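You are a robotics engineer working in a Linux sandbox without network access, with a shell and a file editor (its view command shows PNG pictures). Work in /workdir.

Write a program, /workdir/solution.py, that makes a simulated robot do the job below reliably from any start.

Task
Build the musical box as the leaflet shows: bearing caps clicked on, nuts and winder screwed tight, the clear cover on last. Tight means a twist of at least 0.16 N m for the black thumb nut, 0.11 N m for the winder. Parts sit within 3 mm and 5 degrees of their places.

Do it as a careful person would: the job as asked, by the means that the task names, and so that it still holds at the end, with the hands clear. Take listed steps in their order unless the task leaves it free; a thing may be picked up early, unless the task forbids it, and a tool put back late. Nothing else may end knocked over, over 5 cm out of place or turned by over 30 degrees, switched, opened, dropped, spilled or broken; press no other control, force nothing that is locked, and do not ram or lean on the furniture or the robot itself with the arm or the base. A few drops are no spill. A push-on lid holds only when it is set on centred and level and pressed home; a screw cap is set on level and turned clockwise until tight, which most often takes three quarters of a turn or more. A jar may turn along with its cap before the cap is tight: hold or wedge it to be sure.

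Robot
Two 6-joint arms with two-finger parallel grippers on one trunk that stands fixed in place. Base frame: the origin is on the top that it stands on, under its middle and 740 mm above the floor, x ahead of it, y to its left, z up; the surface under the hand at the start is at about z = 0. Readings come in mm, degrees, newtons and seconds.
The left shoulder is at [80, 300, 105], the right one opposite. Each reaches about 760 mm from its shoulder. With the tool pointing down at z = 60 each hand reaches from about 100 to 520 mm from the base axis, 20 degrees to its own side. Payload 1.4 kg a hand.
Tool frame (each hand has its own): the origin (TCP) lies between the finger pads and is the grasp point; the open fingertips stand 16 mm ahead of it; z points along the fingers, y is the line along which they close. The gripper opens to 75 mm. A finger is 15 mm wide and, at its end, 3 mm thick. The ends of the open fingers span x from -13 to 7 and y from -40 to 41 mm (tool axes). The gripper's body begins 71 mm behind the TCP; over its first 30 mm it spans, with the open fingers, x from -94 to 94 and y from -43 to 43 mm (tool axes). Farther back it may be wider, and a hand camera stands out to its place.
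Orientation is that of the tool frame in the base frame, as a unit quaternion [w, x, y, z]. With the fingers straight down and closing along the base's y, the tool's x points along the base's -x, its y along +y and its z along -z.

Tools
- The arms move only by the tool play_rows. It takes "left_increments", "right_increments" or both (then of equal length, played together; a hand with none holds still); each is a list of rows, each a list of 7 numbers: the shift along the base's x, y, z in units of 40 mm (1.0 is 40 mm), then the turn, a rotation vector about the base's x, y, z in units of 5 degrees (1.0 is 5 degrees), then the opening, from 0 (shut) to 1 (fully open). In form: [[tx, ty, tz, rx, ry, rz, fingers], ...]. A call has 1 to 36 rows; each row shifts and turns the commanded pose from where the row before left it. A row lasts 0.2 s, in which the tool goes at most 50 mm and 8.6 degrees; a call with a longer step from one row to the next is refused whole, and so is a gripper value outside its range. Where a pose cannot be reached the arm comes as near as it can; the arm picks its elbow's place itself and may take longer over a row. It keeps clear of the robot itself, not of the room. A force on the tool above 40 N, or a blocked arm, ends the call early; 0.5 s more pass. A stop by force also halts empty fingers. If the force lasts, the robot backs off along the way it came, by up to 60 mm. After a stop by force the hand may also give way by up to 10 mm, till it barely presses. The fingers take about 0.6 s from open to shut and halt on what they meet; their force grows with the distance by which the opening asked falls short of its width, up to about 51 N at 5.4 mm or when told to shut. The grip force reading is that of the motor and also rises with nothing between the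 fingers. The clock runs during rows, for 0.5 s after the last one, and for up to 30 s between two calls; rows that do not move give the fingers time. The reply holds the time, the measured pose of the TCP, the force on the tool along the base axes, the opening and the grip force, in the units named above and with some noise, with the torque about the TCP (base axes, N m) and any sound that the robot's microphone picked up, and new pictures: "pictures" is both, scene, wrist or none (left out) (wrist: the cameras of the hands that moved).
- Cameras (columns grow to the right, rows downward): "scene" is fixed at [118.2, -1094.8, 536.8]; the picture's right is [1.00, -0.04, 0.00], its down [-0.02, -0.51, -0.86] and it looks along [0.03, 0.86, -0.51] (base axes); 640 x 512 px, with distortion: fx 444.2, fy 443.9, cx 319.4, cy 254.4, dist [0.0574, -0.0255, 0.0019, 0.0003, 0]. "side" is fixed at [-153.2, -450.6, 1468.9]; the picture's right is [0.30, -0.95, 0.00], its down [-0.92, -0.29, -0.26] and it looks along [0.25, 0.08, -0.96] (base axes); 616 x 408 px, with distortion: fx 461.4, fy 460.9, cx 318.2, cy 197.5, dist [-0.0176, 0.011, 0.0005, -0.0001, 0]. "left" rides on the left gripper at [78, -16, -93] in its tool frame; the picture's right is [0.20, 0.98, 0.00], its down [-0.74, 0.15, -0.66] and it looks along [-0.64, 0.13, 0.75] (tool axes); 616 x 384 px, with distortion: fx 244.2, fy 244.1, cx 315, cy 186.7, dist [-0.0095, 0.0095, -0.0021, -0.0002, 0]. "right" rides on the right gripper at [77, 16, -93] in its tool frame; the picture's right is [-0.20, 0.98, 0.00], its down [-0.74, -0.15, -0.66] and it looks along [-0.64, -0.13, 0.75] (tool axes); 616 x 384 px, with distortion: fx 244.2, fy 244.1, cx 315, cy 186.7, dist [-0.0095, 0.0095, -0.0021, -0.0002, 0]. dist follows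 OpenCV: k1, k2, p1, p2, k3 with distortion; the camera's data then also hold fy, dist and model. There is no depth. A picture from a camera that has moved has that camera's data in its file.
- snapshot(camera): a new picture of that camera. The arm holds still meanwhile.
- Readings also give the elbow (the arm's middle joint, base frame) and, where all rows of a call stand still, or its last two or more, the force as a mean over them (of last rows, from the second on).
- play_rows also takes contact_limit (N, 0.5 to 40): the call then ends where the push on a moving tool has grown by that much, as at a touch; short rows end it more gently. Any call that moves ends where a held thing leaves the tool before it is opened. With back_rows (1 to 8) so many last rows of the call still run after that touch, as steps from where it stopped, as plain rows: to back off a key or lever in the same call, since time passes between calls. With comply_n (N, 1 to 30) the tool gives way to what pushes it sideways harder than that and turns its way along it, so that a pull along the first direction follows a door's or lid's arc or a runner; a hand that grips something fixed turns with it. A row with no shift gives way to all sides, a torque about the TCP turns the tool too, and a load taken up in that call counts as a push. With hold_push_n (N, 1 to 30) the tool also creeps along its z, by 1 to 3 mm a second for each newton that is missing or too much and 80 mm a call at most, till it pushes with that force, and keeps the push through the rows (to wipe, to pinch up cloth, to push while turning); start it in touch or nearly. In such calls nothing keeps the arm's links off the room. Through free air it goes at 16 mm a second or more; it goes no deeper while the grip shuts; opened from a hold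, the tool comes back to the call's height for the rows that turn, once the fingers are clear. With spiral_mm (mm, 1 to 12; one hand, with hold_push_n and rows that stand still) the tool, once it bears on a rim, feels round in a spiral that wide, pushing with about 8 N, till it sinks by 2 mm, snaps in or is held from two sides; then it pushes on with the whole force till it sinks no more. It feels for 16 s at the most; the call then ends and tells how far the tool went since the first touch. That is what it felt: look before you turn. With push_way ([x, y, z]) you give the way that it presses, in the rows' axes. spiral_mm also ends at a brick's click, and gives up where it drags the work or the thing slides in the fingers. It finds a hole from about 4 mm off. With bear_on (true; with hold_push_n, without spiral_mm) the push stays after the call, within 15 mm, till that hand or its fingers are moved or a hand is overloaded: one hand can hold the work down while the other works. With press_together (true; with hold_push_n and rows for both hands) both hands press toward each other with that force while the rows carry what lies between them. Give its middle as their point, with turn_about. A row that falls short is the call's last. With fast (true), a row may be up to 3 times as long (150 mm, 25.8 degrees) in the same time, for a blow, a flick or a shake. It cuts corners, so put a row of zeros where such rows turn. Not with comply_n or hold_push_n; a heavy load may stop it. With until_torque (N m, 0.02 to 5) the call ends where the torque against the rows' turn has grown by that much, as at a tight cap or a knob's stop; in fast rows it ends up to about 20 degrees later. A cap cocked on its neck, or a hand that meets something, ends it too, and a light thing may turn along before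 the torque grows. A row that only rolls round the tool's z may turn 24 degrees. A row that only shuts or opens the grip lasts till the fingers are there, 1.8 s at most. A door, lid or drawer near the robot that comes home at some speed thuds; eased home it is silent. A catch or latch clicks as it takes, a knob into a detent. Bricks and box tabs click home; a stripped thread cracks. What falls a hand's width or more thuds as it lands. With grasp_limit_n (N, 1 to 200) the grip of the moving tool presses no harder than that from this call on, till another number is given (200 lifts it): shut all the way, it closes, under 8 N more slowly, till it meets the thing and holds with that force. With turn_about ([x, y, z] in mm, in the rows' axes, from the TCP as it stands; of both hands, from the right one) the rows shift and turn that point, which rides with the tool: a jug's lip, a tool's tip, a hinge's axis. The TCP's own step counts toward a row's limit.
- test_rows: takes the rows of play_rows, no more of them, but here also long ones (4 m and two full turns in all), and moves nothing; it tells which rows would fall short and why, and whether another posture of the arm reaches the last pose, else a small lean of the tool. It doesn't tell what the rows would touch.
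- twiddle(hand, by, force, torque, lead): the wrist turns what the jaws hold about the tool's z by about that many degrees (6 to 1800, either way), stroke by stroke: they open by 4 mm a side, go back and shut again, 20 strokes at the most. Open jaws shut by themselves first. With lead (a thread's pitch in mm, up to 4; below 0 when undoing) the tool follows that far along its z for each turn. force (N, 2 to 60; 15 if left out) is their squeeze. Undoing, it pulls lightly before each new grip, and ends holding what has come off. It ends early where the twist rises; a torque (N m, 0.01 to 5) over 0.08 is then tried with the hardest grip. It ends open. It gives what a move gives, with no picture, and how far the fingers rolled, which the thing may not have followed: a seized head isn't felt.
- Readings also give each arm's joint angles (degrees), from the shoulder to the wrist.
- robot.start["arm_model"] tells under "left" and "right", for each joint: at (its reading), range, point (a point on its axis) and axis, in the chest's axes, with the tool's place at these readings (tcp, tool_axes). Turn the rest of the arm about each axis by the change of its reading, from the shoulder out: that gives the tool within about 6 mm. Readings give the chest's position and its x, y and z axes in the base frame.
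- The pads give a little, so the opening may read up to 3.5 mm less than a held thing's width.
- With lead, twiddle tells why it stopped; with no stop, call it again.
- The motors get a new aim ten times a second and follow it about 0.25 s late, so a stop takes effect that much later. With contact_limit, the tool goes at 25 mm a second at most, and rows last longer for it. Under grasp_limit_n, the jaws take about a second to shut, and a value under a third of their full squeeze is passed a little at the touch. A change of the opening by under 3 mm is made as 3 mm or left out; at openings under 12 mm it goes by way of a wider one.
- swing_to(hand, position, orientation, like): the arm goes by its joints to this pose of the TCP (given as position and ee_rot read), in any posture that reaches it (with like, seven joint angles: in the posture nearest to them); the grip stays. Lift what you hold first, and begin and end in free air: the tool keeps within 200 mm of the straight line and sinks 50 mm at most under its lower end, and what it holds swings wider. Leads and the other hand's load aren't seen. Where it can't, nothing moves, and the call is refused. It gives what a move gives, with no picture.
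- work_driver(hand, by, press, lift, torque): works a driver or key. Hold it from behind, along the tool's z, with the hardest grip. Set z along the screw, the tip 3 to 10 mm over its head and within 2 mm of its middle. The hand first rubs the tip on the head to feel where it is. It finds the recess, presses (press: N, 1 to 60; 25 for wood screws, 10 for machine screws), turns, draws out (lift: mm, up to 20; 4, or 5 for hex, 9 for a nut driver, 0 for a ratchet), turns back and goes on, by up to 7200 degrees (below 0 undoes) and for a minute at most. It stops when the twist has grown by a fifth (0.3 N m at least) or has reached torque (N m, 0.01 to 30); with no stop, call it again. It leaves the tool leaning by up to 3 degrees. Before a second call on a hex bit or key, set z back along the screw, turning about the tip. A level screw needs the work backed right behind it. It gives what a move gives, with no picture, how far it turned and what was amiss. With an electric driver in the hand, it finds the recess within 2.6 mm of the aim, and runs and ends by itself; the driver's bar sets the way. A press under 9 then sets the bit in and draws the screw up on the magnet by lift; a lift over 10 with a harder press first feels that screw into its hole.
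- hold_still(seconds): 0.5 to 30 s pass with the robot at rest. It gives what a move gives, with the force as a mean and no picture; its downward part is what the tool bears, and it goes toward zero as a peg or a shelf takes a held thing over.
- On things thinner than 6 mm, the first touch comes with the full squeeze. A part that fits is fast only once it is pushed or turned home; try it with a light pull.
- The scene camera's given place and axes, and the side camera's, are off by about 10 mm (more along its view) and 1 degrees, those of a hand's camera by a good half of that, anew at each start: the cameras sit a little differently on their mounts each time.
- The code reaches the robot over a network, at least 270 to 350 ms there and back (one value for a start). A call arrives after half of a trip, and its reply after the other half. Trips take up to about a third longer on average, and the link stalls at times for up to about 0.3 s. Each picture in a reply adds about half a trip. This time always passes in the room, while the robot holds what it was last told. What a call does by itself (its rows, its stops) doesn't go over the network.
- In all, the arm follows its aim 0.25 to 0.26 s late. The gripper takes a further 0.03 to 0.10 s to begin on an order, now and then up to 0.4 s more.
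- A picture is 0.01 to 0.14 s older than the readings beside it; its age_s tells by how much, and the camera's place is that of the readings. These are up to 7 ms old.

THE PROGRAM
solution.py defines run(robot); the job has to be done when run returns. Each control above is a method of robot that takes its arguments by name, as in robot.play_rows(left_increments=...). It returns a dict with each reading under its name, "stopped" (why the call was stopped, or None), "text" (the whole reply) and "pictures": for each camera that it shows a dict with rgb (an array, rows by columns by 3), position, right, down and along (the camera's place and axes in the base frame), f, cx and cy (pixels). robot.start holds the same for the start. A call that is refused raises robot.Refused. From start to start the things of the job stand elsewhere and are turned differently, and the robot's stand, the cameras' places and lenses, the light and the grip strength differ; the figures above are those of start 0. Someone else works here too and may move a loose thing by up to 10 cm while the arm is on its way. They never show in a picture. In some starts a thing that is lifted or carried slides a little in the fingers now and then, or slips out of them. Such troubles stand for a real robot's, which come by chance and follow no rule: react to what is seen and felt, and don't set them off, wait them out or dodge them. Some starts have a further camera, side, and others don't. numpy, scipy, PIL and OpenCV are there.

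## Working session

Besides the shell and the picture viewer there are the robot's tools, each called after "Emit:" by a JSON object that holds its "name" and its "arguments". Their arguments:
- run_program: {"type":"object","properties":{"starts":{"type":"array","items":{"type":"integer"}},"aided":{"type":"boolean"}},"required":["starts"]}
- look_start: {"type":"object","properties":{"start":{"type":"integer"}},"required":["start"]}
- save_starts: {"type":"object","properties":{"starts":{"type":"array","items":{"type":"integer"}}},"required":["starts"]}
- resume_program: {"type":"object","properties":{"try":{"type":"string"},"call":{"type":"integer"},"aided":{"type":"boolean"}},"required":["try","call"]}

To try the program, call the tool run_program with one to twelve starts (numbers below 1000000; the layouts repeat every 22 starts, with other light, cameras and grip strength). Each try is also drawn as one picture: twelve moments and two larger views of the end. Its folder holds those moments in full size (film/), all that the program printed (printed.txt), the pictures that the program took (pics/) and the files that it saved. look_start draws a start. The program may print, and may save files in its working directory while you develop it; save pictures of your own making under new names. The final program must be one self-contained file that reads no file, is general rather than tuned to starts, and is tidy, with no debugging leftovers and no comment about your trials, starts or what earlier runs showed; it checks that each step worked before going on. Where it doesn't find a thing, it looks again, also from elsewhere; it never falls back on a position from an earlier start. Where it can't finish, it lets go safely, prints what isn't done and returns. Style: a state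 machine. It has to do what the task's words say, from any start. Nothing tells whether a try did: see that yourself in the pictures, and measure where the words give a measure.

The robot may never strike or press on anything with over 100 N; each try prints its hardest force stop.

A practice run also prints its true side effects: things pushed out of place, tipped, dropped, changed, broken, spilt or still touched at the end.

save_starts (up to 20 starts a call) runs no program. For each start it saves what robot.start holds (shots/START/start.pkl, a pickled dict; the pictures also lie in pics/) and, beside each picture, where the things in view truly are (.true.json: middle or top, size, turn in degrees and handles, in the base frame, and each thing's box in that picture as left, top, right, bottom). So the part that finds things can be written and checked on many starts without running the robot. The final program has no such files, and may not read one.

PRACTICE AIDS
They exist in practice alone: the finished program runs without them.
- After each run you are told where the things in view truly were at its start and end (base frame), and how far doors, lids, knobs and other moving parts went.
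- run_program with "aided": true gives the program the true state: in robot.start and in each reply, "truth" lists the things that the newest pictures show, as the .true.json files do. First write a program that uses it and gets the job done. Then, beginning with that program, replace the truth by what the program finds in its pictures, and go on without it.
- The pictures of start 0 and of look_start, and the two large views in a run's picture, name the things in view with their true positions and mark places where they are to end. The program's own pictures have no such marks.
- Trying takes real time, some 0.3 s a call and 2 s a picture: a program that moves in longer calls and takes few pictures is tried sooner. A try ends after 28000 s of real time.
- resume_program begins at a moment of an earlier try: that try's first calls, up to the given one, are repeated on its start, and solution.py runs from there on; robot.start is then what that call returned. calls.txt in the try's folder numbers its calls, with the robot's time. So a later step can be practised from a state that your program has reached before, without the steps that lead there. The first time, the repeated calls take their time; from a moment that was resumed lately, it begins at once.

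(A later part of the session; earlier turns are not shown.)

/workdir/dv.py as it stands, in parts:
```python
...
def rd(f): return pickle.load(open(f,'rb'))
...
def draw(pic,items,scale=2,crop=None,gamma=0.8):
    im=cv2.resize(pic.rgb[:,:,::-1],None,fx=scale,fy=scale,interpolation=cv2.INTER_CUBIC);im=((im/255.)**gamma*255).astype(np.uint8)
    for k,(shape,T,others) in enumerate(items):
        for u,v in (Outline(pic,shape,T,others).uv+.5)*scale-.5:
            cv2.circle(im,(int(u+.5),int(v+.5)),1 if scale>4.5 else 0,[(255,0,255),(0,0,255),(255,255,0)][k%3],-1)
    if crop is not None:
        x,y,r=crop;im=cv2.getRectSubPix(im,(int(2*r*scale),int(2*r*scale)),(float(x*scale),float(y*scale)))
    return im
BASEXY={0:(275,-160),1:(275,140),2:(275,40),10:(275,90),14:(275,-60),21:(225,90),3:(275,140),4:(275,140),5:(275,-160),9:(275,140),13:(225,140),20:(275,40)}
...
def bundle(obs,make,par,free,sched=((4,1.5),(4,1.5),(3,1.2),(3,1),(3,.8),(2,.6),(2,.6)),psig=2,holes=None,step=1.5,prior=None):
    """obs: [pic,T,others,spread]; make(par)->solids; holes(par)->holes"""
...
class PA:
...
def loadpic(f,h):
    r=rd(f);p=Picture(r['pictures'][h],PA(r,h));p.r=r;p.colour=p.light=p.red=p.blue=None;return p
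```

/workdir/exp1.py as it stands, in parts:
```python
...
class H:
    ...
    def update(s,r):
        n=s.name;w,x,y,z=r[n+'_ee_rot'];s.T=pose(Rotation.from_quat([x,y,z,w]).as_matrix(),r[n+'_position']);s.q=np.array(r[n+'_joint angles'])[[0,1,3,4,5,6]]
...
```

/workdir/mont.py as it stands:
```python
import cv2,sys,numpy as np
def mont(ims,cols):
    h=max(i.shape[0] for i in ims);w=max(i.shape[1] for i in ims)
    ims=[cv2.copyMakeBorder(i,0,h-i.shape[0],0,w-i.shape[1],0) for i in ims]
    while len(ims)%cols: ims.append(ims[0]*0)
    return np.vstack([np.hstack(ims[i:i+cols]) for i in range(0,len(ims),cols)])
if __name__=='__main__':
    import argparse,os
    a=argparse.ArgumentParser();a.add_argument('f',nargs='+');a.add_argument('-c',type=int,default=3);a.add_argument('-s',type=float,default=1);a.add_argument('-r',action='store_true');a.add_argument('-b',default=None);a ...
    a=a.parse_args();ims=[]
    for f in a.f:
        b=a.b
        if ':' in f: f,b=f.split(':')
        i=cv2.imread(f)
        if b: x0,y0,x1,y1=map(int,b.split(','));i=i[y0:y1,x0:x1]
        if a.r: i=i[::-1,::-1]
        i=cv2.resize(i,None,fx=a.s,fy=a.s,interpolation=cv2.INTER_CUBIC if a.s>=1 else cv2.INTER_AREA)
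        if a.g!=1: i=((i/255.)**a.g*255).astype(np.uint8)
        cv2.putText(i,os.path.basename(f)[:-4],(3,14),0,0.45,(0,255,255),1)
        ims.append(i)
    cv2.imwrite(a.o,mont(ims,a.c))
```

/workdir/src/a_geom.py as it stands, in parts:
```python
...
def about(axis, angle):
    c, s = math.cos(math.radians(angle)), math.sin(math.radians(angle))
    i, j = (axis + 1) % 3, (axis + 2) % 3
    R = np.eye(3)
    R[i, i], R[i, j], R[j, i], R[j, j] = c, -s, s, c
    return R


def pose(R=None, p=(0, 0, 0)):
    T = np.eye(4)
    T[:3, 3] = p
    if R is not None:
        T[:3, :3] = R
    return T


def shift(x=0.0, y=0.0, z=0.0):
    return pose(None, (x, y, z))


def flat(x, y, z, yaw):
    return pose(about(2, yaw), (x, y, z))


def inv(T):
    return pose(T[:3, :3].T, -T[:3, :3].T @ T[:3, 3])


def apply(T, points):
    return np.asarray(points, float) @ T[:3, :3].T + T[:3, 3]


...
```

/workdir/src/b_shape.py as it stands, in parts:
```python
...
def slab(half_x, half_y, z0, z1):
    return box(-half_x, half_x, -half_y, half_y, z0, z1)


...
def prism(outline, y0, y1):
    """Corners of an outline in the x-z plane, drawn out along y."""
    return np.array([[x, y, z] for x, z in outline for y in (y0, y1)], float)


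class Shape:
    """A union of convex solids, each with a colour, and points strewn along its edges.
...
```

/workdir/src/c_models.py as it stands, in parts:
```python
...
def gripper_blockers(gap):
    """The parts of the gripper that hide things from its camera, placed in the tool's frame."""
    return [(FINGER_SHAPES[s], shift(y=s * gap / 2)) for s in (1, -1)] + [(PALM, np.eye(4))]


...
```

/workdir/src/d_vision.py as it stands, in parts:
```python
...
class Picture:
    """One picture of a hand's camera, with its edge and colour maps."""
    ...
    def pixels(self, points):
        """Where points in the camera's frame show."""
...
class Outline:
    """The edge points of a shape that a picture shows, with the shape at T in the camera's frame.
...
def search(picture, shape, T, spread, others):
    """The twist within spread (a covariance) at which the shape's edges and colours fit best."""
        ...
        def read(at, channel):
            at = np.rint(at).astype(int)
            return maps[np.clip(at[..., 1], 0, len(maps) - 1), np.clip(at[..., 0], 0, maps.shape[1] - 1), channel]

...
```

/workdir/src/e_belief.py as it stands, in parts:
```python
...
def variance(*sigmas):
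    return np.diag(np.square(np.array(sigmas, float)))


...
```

View /workdir/v/a.png

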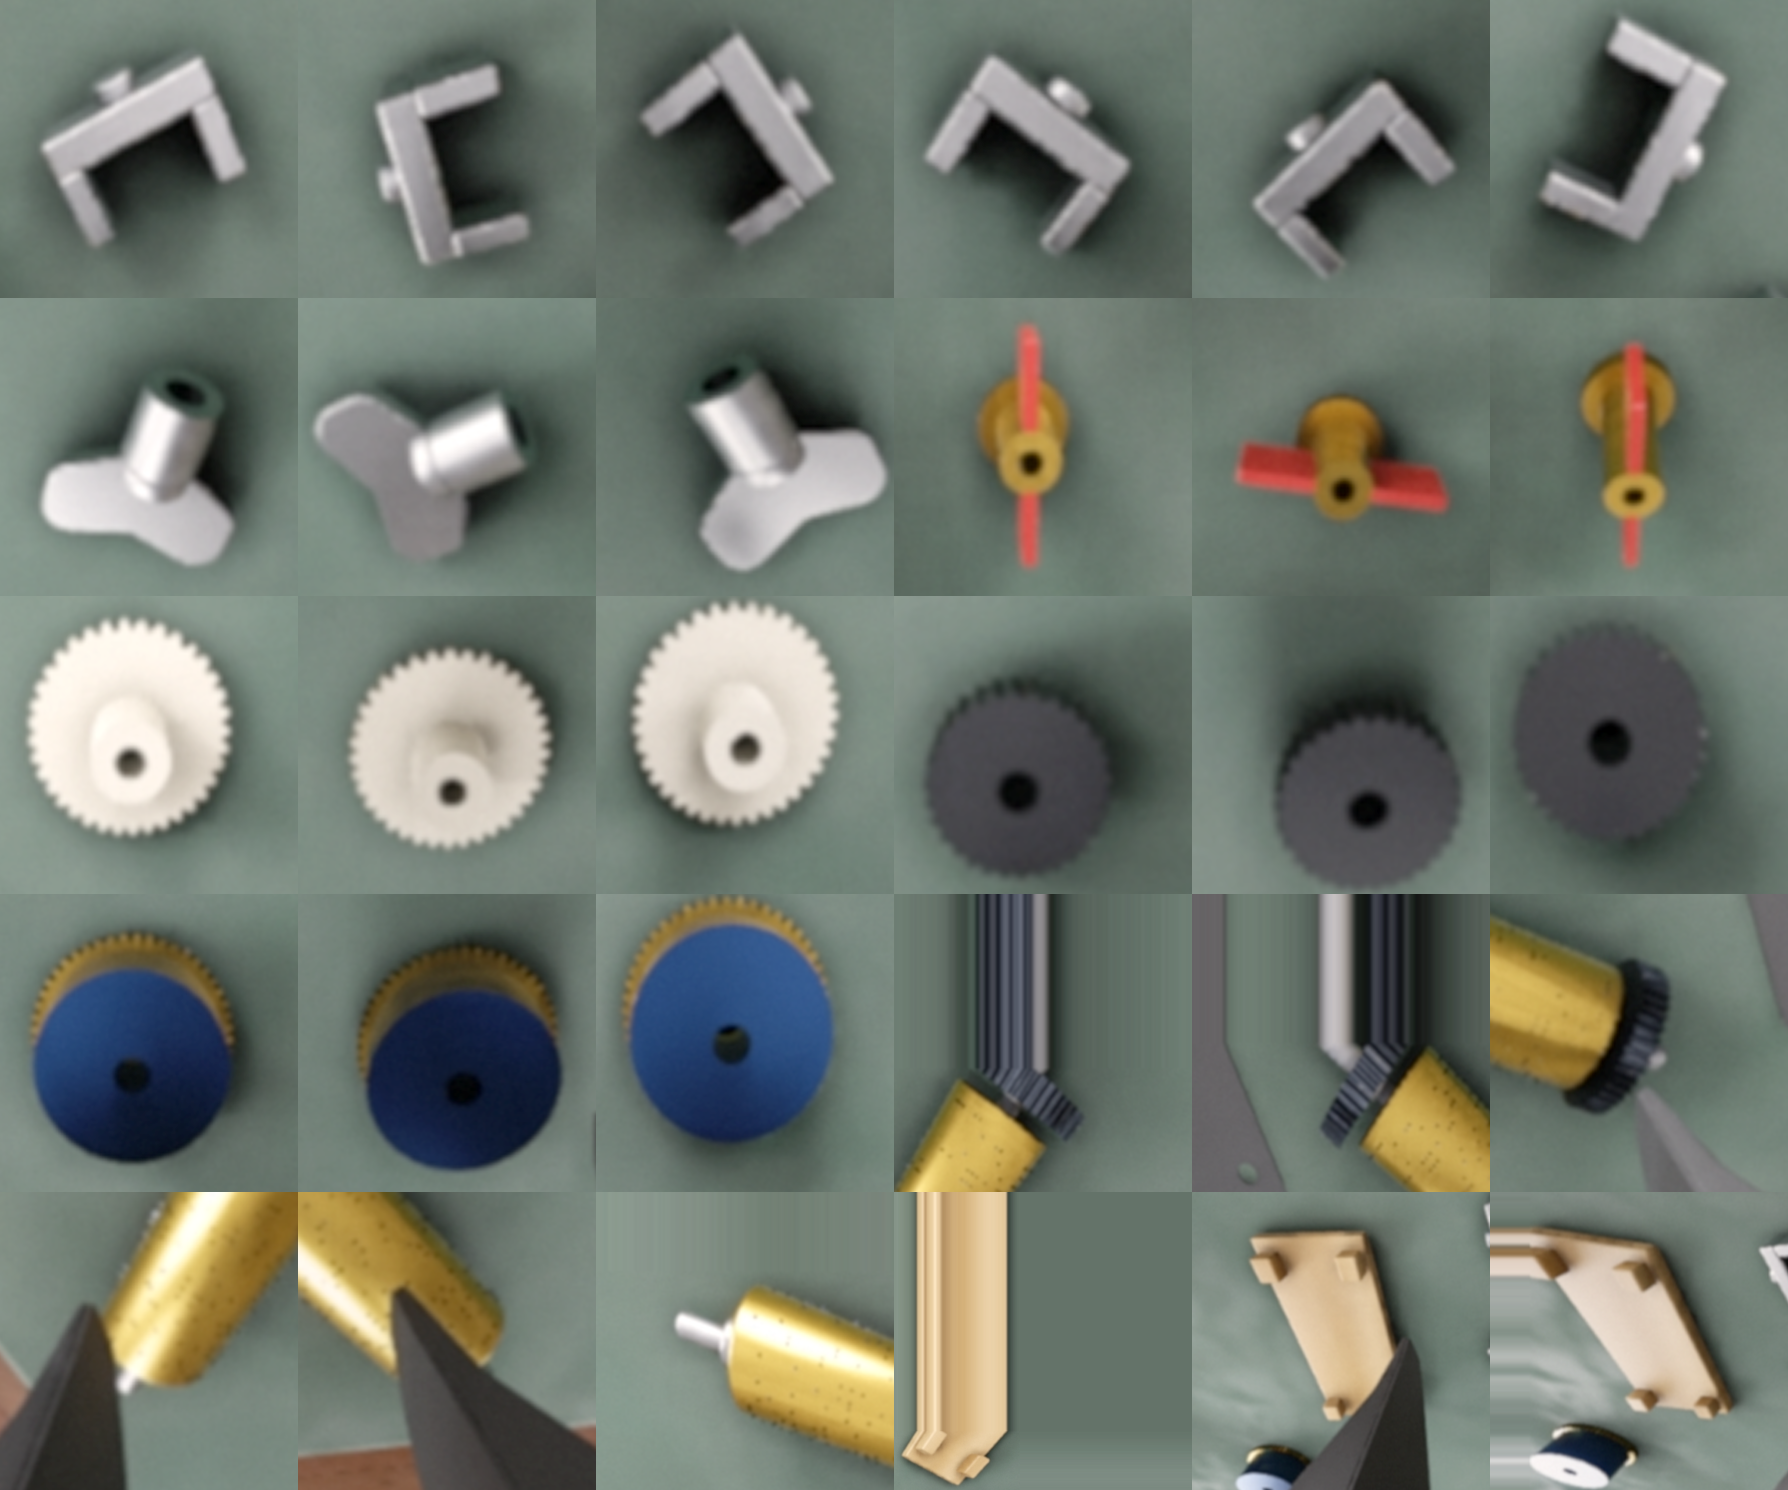

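```bash
cd /workdir; cat > parts.py <<'E'
def G(p): return type('g',(),p)
AX=lambda v: v[:,[2,0,1]]
PM={}
PM['cap']=(lambda p:(lambda g:[('thing',slab(g.w,g.t,g.z1,g.z2)),('thing',box(g.i,g.w,-g.t,g.t,0,g.z1)),('thing',box(-g.w,-g.i,-g.t,g.t,0,g.z1)),('thing',rod(g.r,g.z2,g.z3))])(G(p)),None,
  dict(w=13.5,t=5,z1=13,z2=18,i=9.5,r=2.7,z3=21),['w','z1','z2','i','r','z3'])
PM['winder']=(lambda p:(lambda g:[('thing',rod(g.r,0,g.z1))]+[('thing',prism([(s*x,z) for x,z in((0,g.z1),(g.a,g.z1),(g.b,g.bz),(g.c,g.cz),(g.d,g.dz),(g.e,g.ez),(0,g.fz))],-g.t,g.t)) for s in(1,-1)])(G(p)),None,
  dict(r=6,z1=15,a=5,b=14,bz=20,c=16,cz=25,d=13.5,dz=28.7,e=8.5,ez=29,fz=24.5,t=1.5),['r','z1','a','b','bz','c','cz','d','dz','e','ez','fz'])
PM['brake']=(lambda p:(lambda g:[('brass',rod(g.R,0,g.z1)),('brass',rod(g.r,g.z1,g.z2)),('red',slab(g.w,g.t,g.v0,g.v1))])(G(p)),lambda p:[(0,0,p['z2'],p['h'])],
  dict(R=7.5,z1=3,r=4.5,z2=24,w=16,t=1,v0=11,v1=21,h=1.7),['R','z1','r','w','t','v0','v1','h'])
PM['wheel']=(lambda p:(lambda g:[('thing',rod(g.R,0,g.z1)),('thing',rod(g.r,g.z1,g.z2))])(G(p)),lambda p:[(0,0,p['z2'],p['h'])],dict(R=15.5,z1=4,r=5.5,z2=18,h=1.9),['R','z1','r','h'])
PM['nut']=(lambda p:(lambda g:[('thing',rod(g.r,0,g.z1)),('thing',rod(g.R,g.z1,g.z2))])(G(p)),lambda p:[(0,0,p['z2'],p['h'])],dict(R=11.3,z1=5,r=6,z2=13,h=2.5),['R','z1','r','h'])
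PM['barrel']=(lambda p:(lambda g:[('thing',rod(g.R,0,g.z1)),('thing',rod(g.r,g.z1,g.z2))])(G(p)),lambda p:[(0,0,p['z2'],p['h'])],dict(R=20,z1=4,r=18,z2=21,h=3.3),['R','z1','r','h'])
PM['cylinder']=(lambda p:(lambda g:[('brass',AX(rod(g.r,g.a,g.b))),('thing',AX(rod(g.R,g.c,g.d))),('thing',AX(rod(g.s,-g.L,g.a))),('thing',AX(rod(g.s,g.b,g.L))),('thing',AX(rod(g.k,g.ka,g.a)))])(G(p)),None,
  dict(r=14,a=-55,b=48,R=16.5,c=52,d=58,s=2.7,L=69.5,k=5,ka=-59),['r','a','b','R','c','d','s','k','ka','L'])
PM['comb']=(lambda p:(lambda g:[('thing',box(g.x0,g.x1,-g.w,g.w,0,g.t)),('thing',box(g.x1,g.x2,-g.w2,g.w2,g.b,g.t2))])(G(p)),lambda p:[(p['hx'],s*p['hy'],p['t'],p['h']) for s in(1,-1)],
  dict(x0=-27,x1=-3,x2=27,w=50,w2=50,t=6,t2=6,b=3,hx=-15,hy=32,h=3.2),['x0','x1','x2','w','w2','t','t2','b','hx','hy','h'])
PM['bar']=(lambda p:(lambda g:[('copper',slab(g.x,g.w,0,g.t))])(G(p)),lambda p:[(0,s*p['hy'],p['t'],p['h']) for s in(1,-1)],dict(x=9,w=46,t=4,hy=32,h=3.2),['x','w','hy','h'])
if os.path.exists('v/ppar.pkl'):
    for k,v in rd('v/ppar.pkl').items(): PM[k][2].update(v)
def PS(k): m,h,p,_=PM[k];return Shape(m(p),h(p) if h else (),1.0)
E
cat > t10.py <<'E'
exec(open('dv.py').read());exec(open('parts.py').read())
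cams,m=rd('v/cams0.pkl')
pics={n:Picture((r:=rd(f'runs/006_start0/right{n:03d}.pkl'))['pictures']['right'],PA(r,'right')) for n in cams}
lie=lambda x,y,a: flat(x,y,5,a)@pose(about(0,90))@shift(0,0,-10.5)
wl=lambda x,y,a: flat(x,y,6,a)@pose(about(0,106))@shift(0,0,-14.5)
I=dict(cap=[[lie(300,-350,a) for a in range(-164,196,90)],[lie(303,-402,a) for a in range(122,480,90)]],winder=[[wl(391,-599,a) for a in range(-48,300,90)]],brake=[[flat(383,-308,0,-179)]],wheel=[[flat(359,-519,0,0)]],
 nut=[[flat(74,-601,0,0)],[flat(477,-471,0,0)]],barrel=[[flat(143,-504,0,0)]],cylinder=[[flat(12,-473,15.4,36)@pose(about(1,-1.6))]],comb=[[flat(375,-400,14,0)]],bar=[[flat(436,-400,14,0)]])
ims=[];new={}
for k in sys.argv[1:] or I:
    S=PS(k);obs=[];sp=variance(2,2,2,1,1,1);N=[]
    for opts in I[k]:
        best=None
        for j,W in enumerate(opts):
            o=[];sc=0
            for n,p in pics.items():
                T=inv(cams[n])@W;ot=[(a,inv(m)@b) for a,b in gripper_blockers(p.gap)]
                if np.linalg.norm(T[:3,3])>(230 if S.radius>40 else 200) or Outline(p,S,T,ot).share<.35: continue
                fit=Fit(p,S,T,sp,ot,search(p,S,T,sp,ot));sc+=fit.support;o.append([p,fit.T,ot,variance(1,1,1.5,.5,.5,.5),n,cams[n]@fit.T@inv(W)@shift(*W[:3,3])])
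            if best is None or sc>best[0]: best=(sc,o,j)
        obs+=best[1];print(k,'opt',best[2],len(best[1]),np.array([o[5][:3,3]-W[:3,3] for o in best[1]]).mean(0))
    mk,h,par,free=PM[k]
    Ts,par,S,mv=bundle(obs,mk,par,free,sched=((4,2),(4,1.5),(3,1.2),(3,1),(3,.8),(2,.6),(2,.6)),holes=h,step=1.0,psig=1)
    new[k]=par;o=sorted(zip(obs,Ts),key=lambda x:np.linalg.norm(x[1][:3,3]))
    for (p,_,ot,*_),T in (o*4)[:4]:
        q=apply(T,S.centre);rr=S.radius*1.15*244/q[2];ims.append(draw(p,[(S,T,ot)],150/rr,(*p.pixels(q),rr))[:298,:298])
pickle.dump(new,open('v/pnew.pkl','wb'))
cv2.imwrite('v/a.png',mont(ims,6))
E
time python t10.py
```

```text
cap opt 1 10 [19.7   3.66 -1.53]
cap opt 1 10 [ 10.76 -20.79  -1.25]
rms 0.55 support 0.55
w=13.48 z1=12.11 z2=17.65 i=9.43 r=2.84 z3=21.23
winder opt 0 4 [-0.04 16.59  1.78]
rms 0.45 support 0.54
r=5.71 z1=15.01 a=7.76? b=15.34 bz=18.9 c=15.75 cz=25.11? d=13.06? dz=28.8? e=9.09? ez=28.71? fz=25.88
brake opt 0 6 [-0.52 -2.78 -1.44]
rms 0.39 support 0.73
R=7.51 z1=2.68 r=4.53 w=15.84 t=1.16 v0=11.28 v1=23.79 h=1.57
wheel opt 0 7 [-2.27 -1.07  4.66]
rms 0.42 support 0.65
R=15.72 z1=3.44 r=5.81 h=1.99
nut opt 0 4 [-3.55 -2.2   6.55]
nut opt 0 1 [-3.76 -1.25  4.39]
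rms 0.38 support 0.78
R=11.47 z1=4.82 r=6.0? h=2.44
barrel opt 0 5 [-2.25 -2.91  2.95]
rms 0.45 support 0.70
R=20.45 z1=4.24 r=18.06 h=3.22
cylinder opt 0 6 [-2.94 -1.95  1.16]
rms 0.55 support 0.63
r=13.86 a=-53.86 b=49.38 R=17.11 c=52.64 d=58.71 s=2.54 k=4.23? ka=-59.95? L=69.82?
comb opt 0 15 [-0.66 -1.59 -0.19]
rms 0.39 support 0.73
x0=-26.74 x1=-3.18? x2=27.51? w=50.17 w2=49.43 t=4.78 t2=4.93 b=-0.71 hx=-14.75? hy=32.07 h=3.07
bar opt 0 15 [ 0.05 -2.19 -1.42]
rms 0.46 support 0.72
x=8.64 w=45.91 hy=31.99 h=3.17
real	0m30.346s
user	0m28.902s
sys	0m2.679s
```

View /workdir/v/a.png

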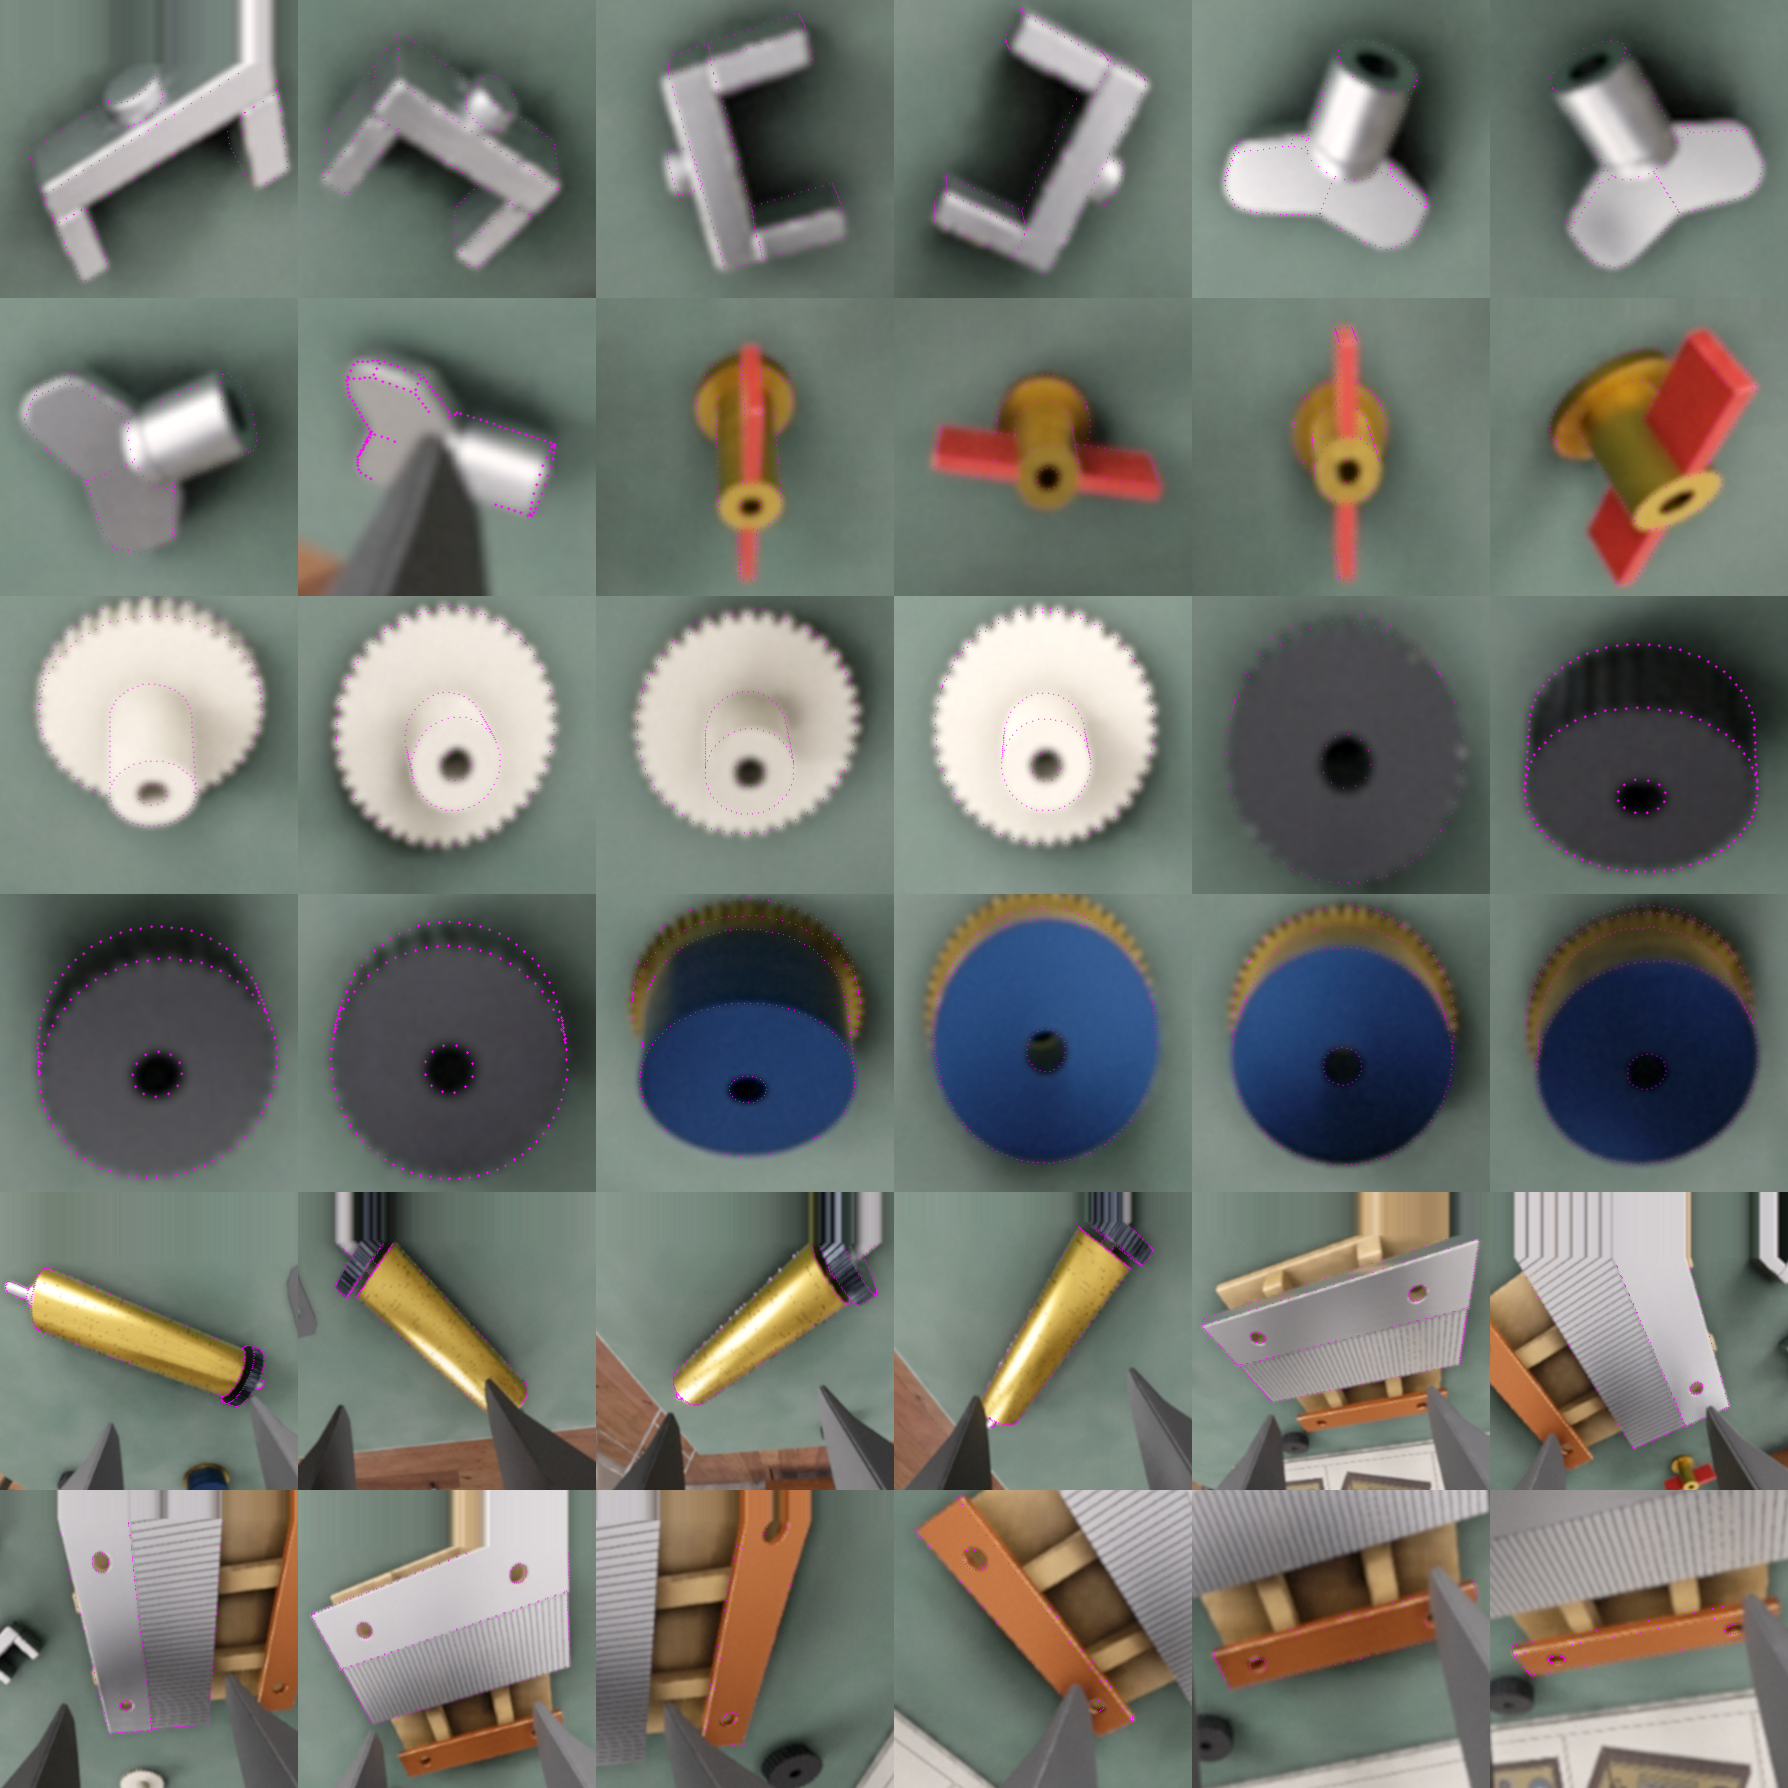

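```bash
cd /workdir; cat > t11.py <<'E'
exec(open('dv.py').read())
F=rd('v/basefits.pkl');COV={0:(442,-123,1),1:(448,140,0),2:(441,49,2),10:(437,92,1),14:(437,-89,0),21:(386,83,-2)}
S=Shape([('',slab(65,120,0,80)),('',rod(10,88,99))],step=3);c=[]
for s,h,f,T,m in F:
    W=T@inv(flat(*BASEXY[s],2.4,0))@flat(COV[s][0],COV[s][1],0,COV[s][2]);q=apply(W,[0,0,90]);
    if q[2]>20:
        uv=q[:2]/q[2]*244+[315,187]
        if 30<uv[0]<586 and 30<uv[1]<300 and abs(uv[0]-315)>(uv[1]-130)*.6: c.append((np.linalg.norm(q),f,h,W,uv,q))
c.sort(key=lambda x:x[0]);ims=[];k=[]
for _,f,h,W,uv,q in c[:4]:
    p=loadpic(f,h);ims.append(draw(p,[(S,W,())],1.45));rr=25*244/q[2];k.append(draw(p,[],222/rr,(*uv,rr))[:440,:440])
cv2.imwrite('v/a.png',np.vstack([mont(ims,2)[:,:1760],np.hstack(k)]))
E
python t11.py
```

```text
(no output)
```

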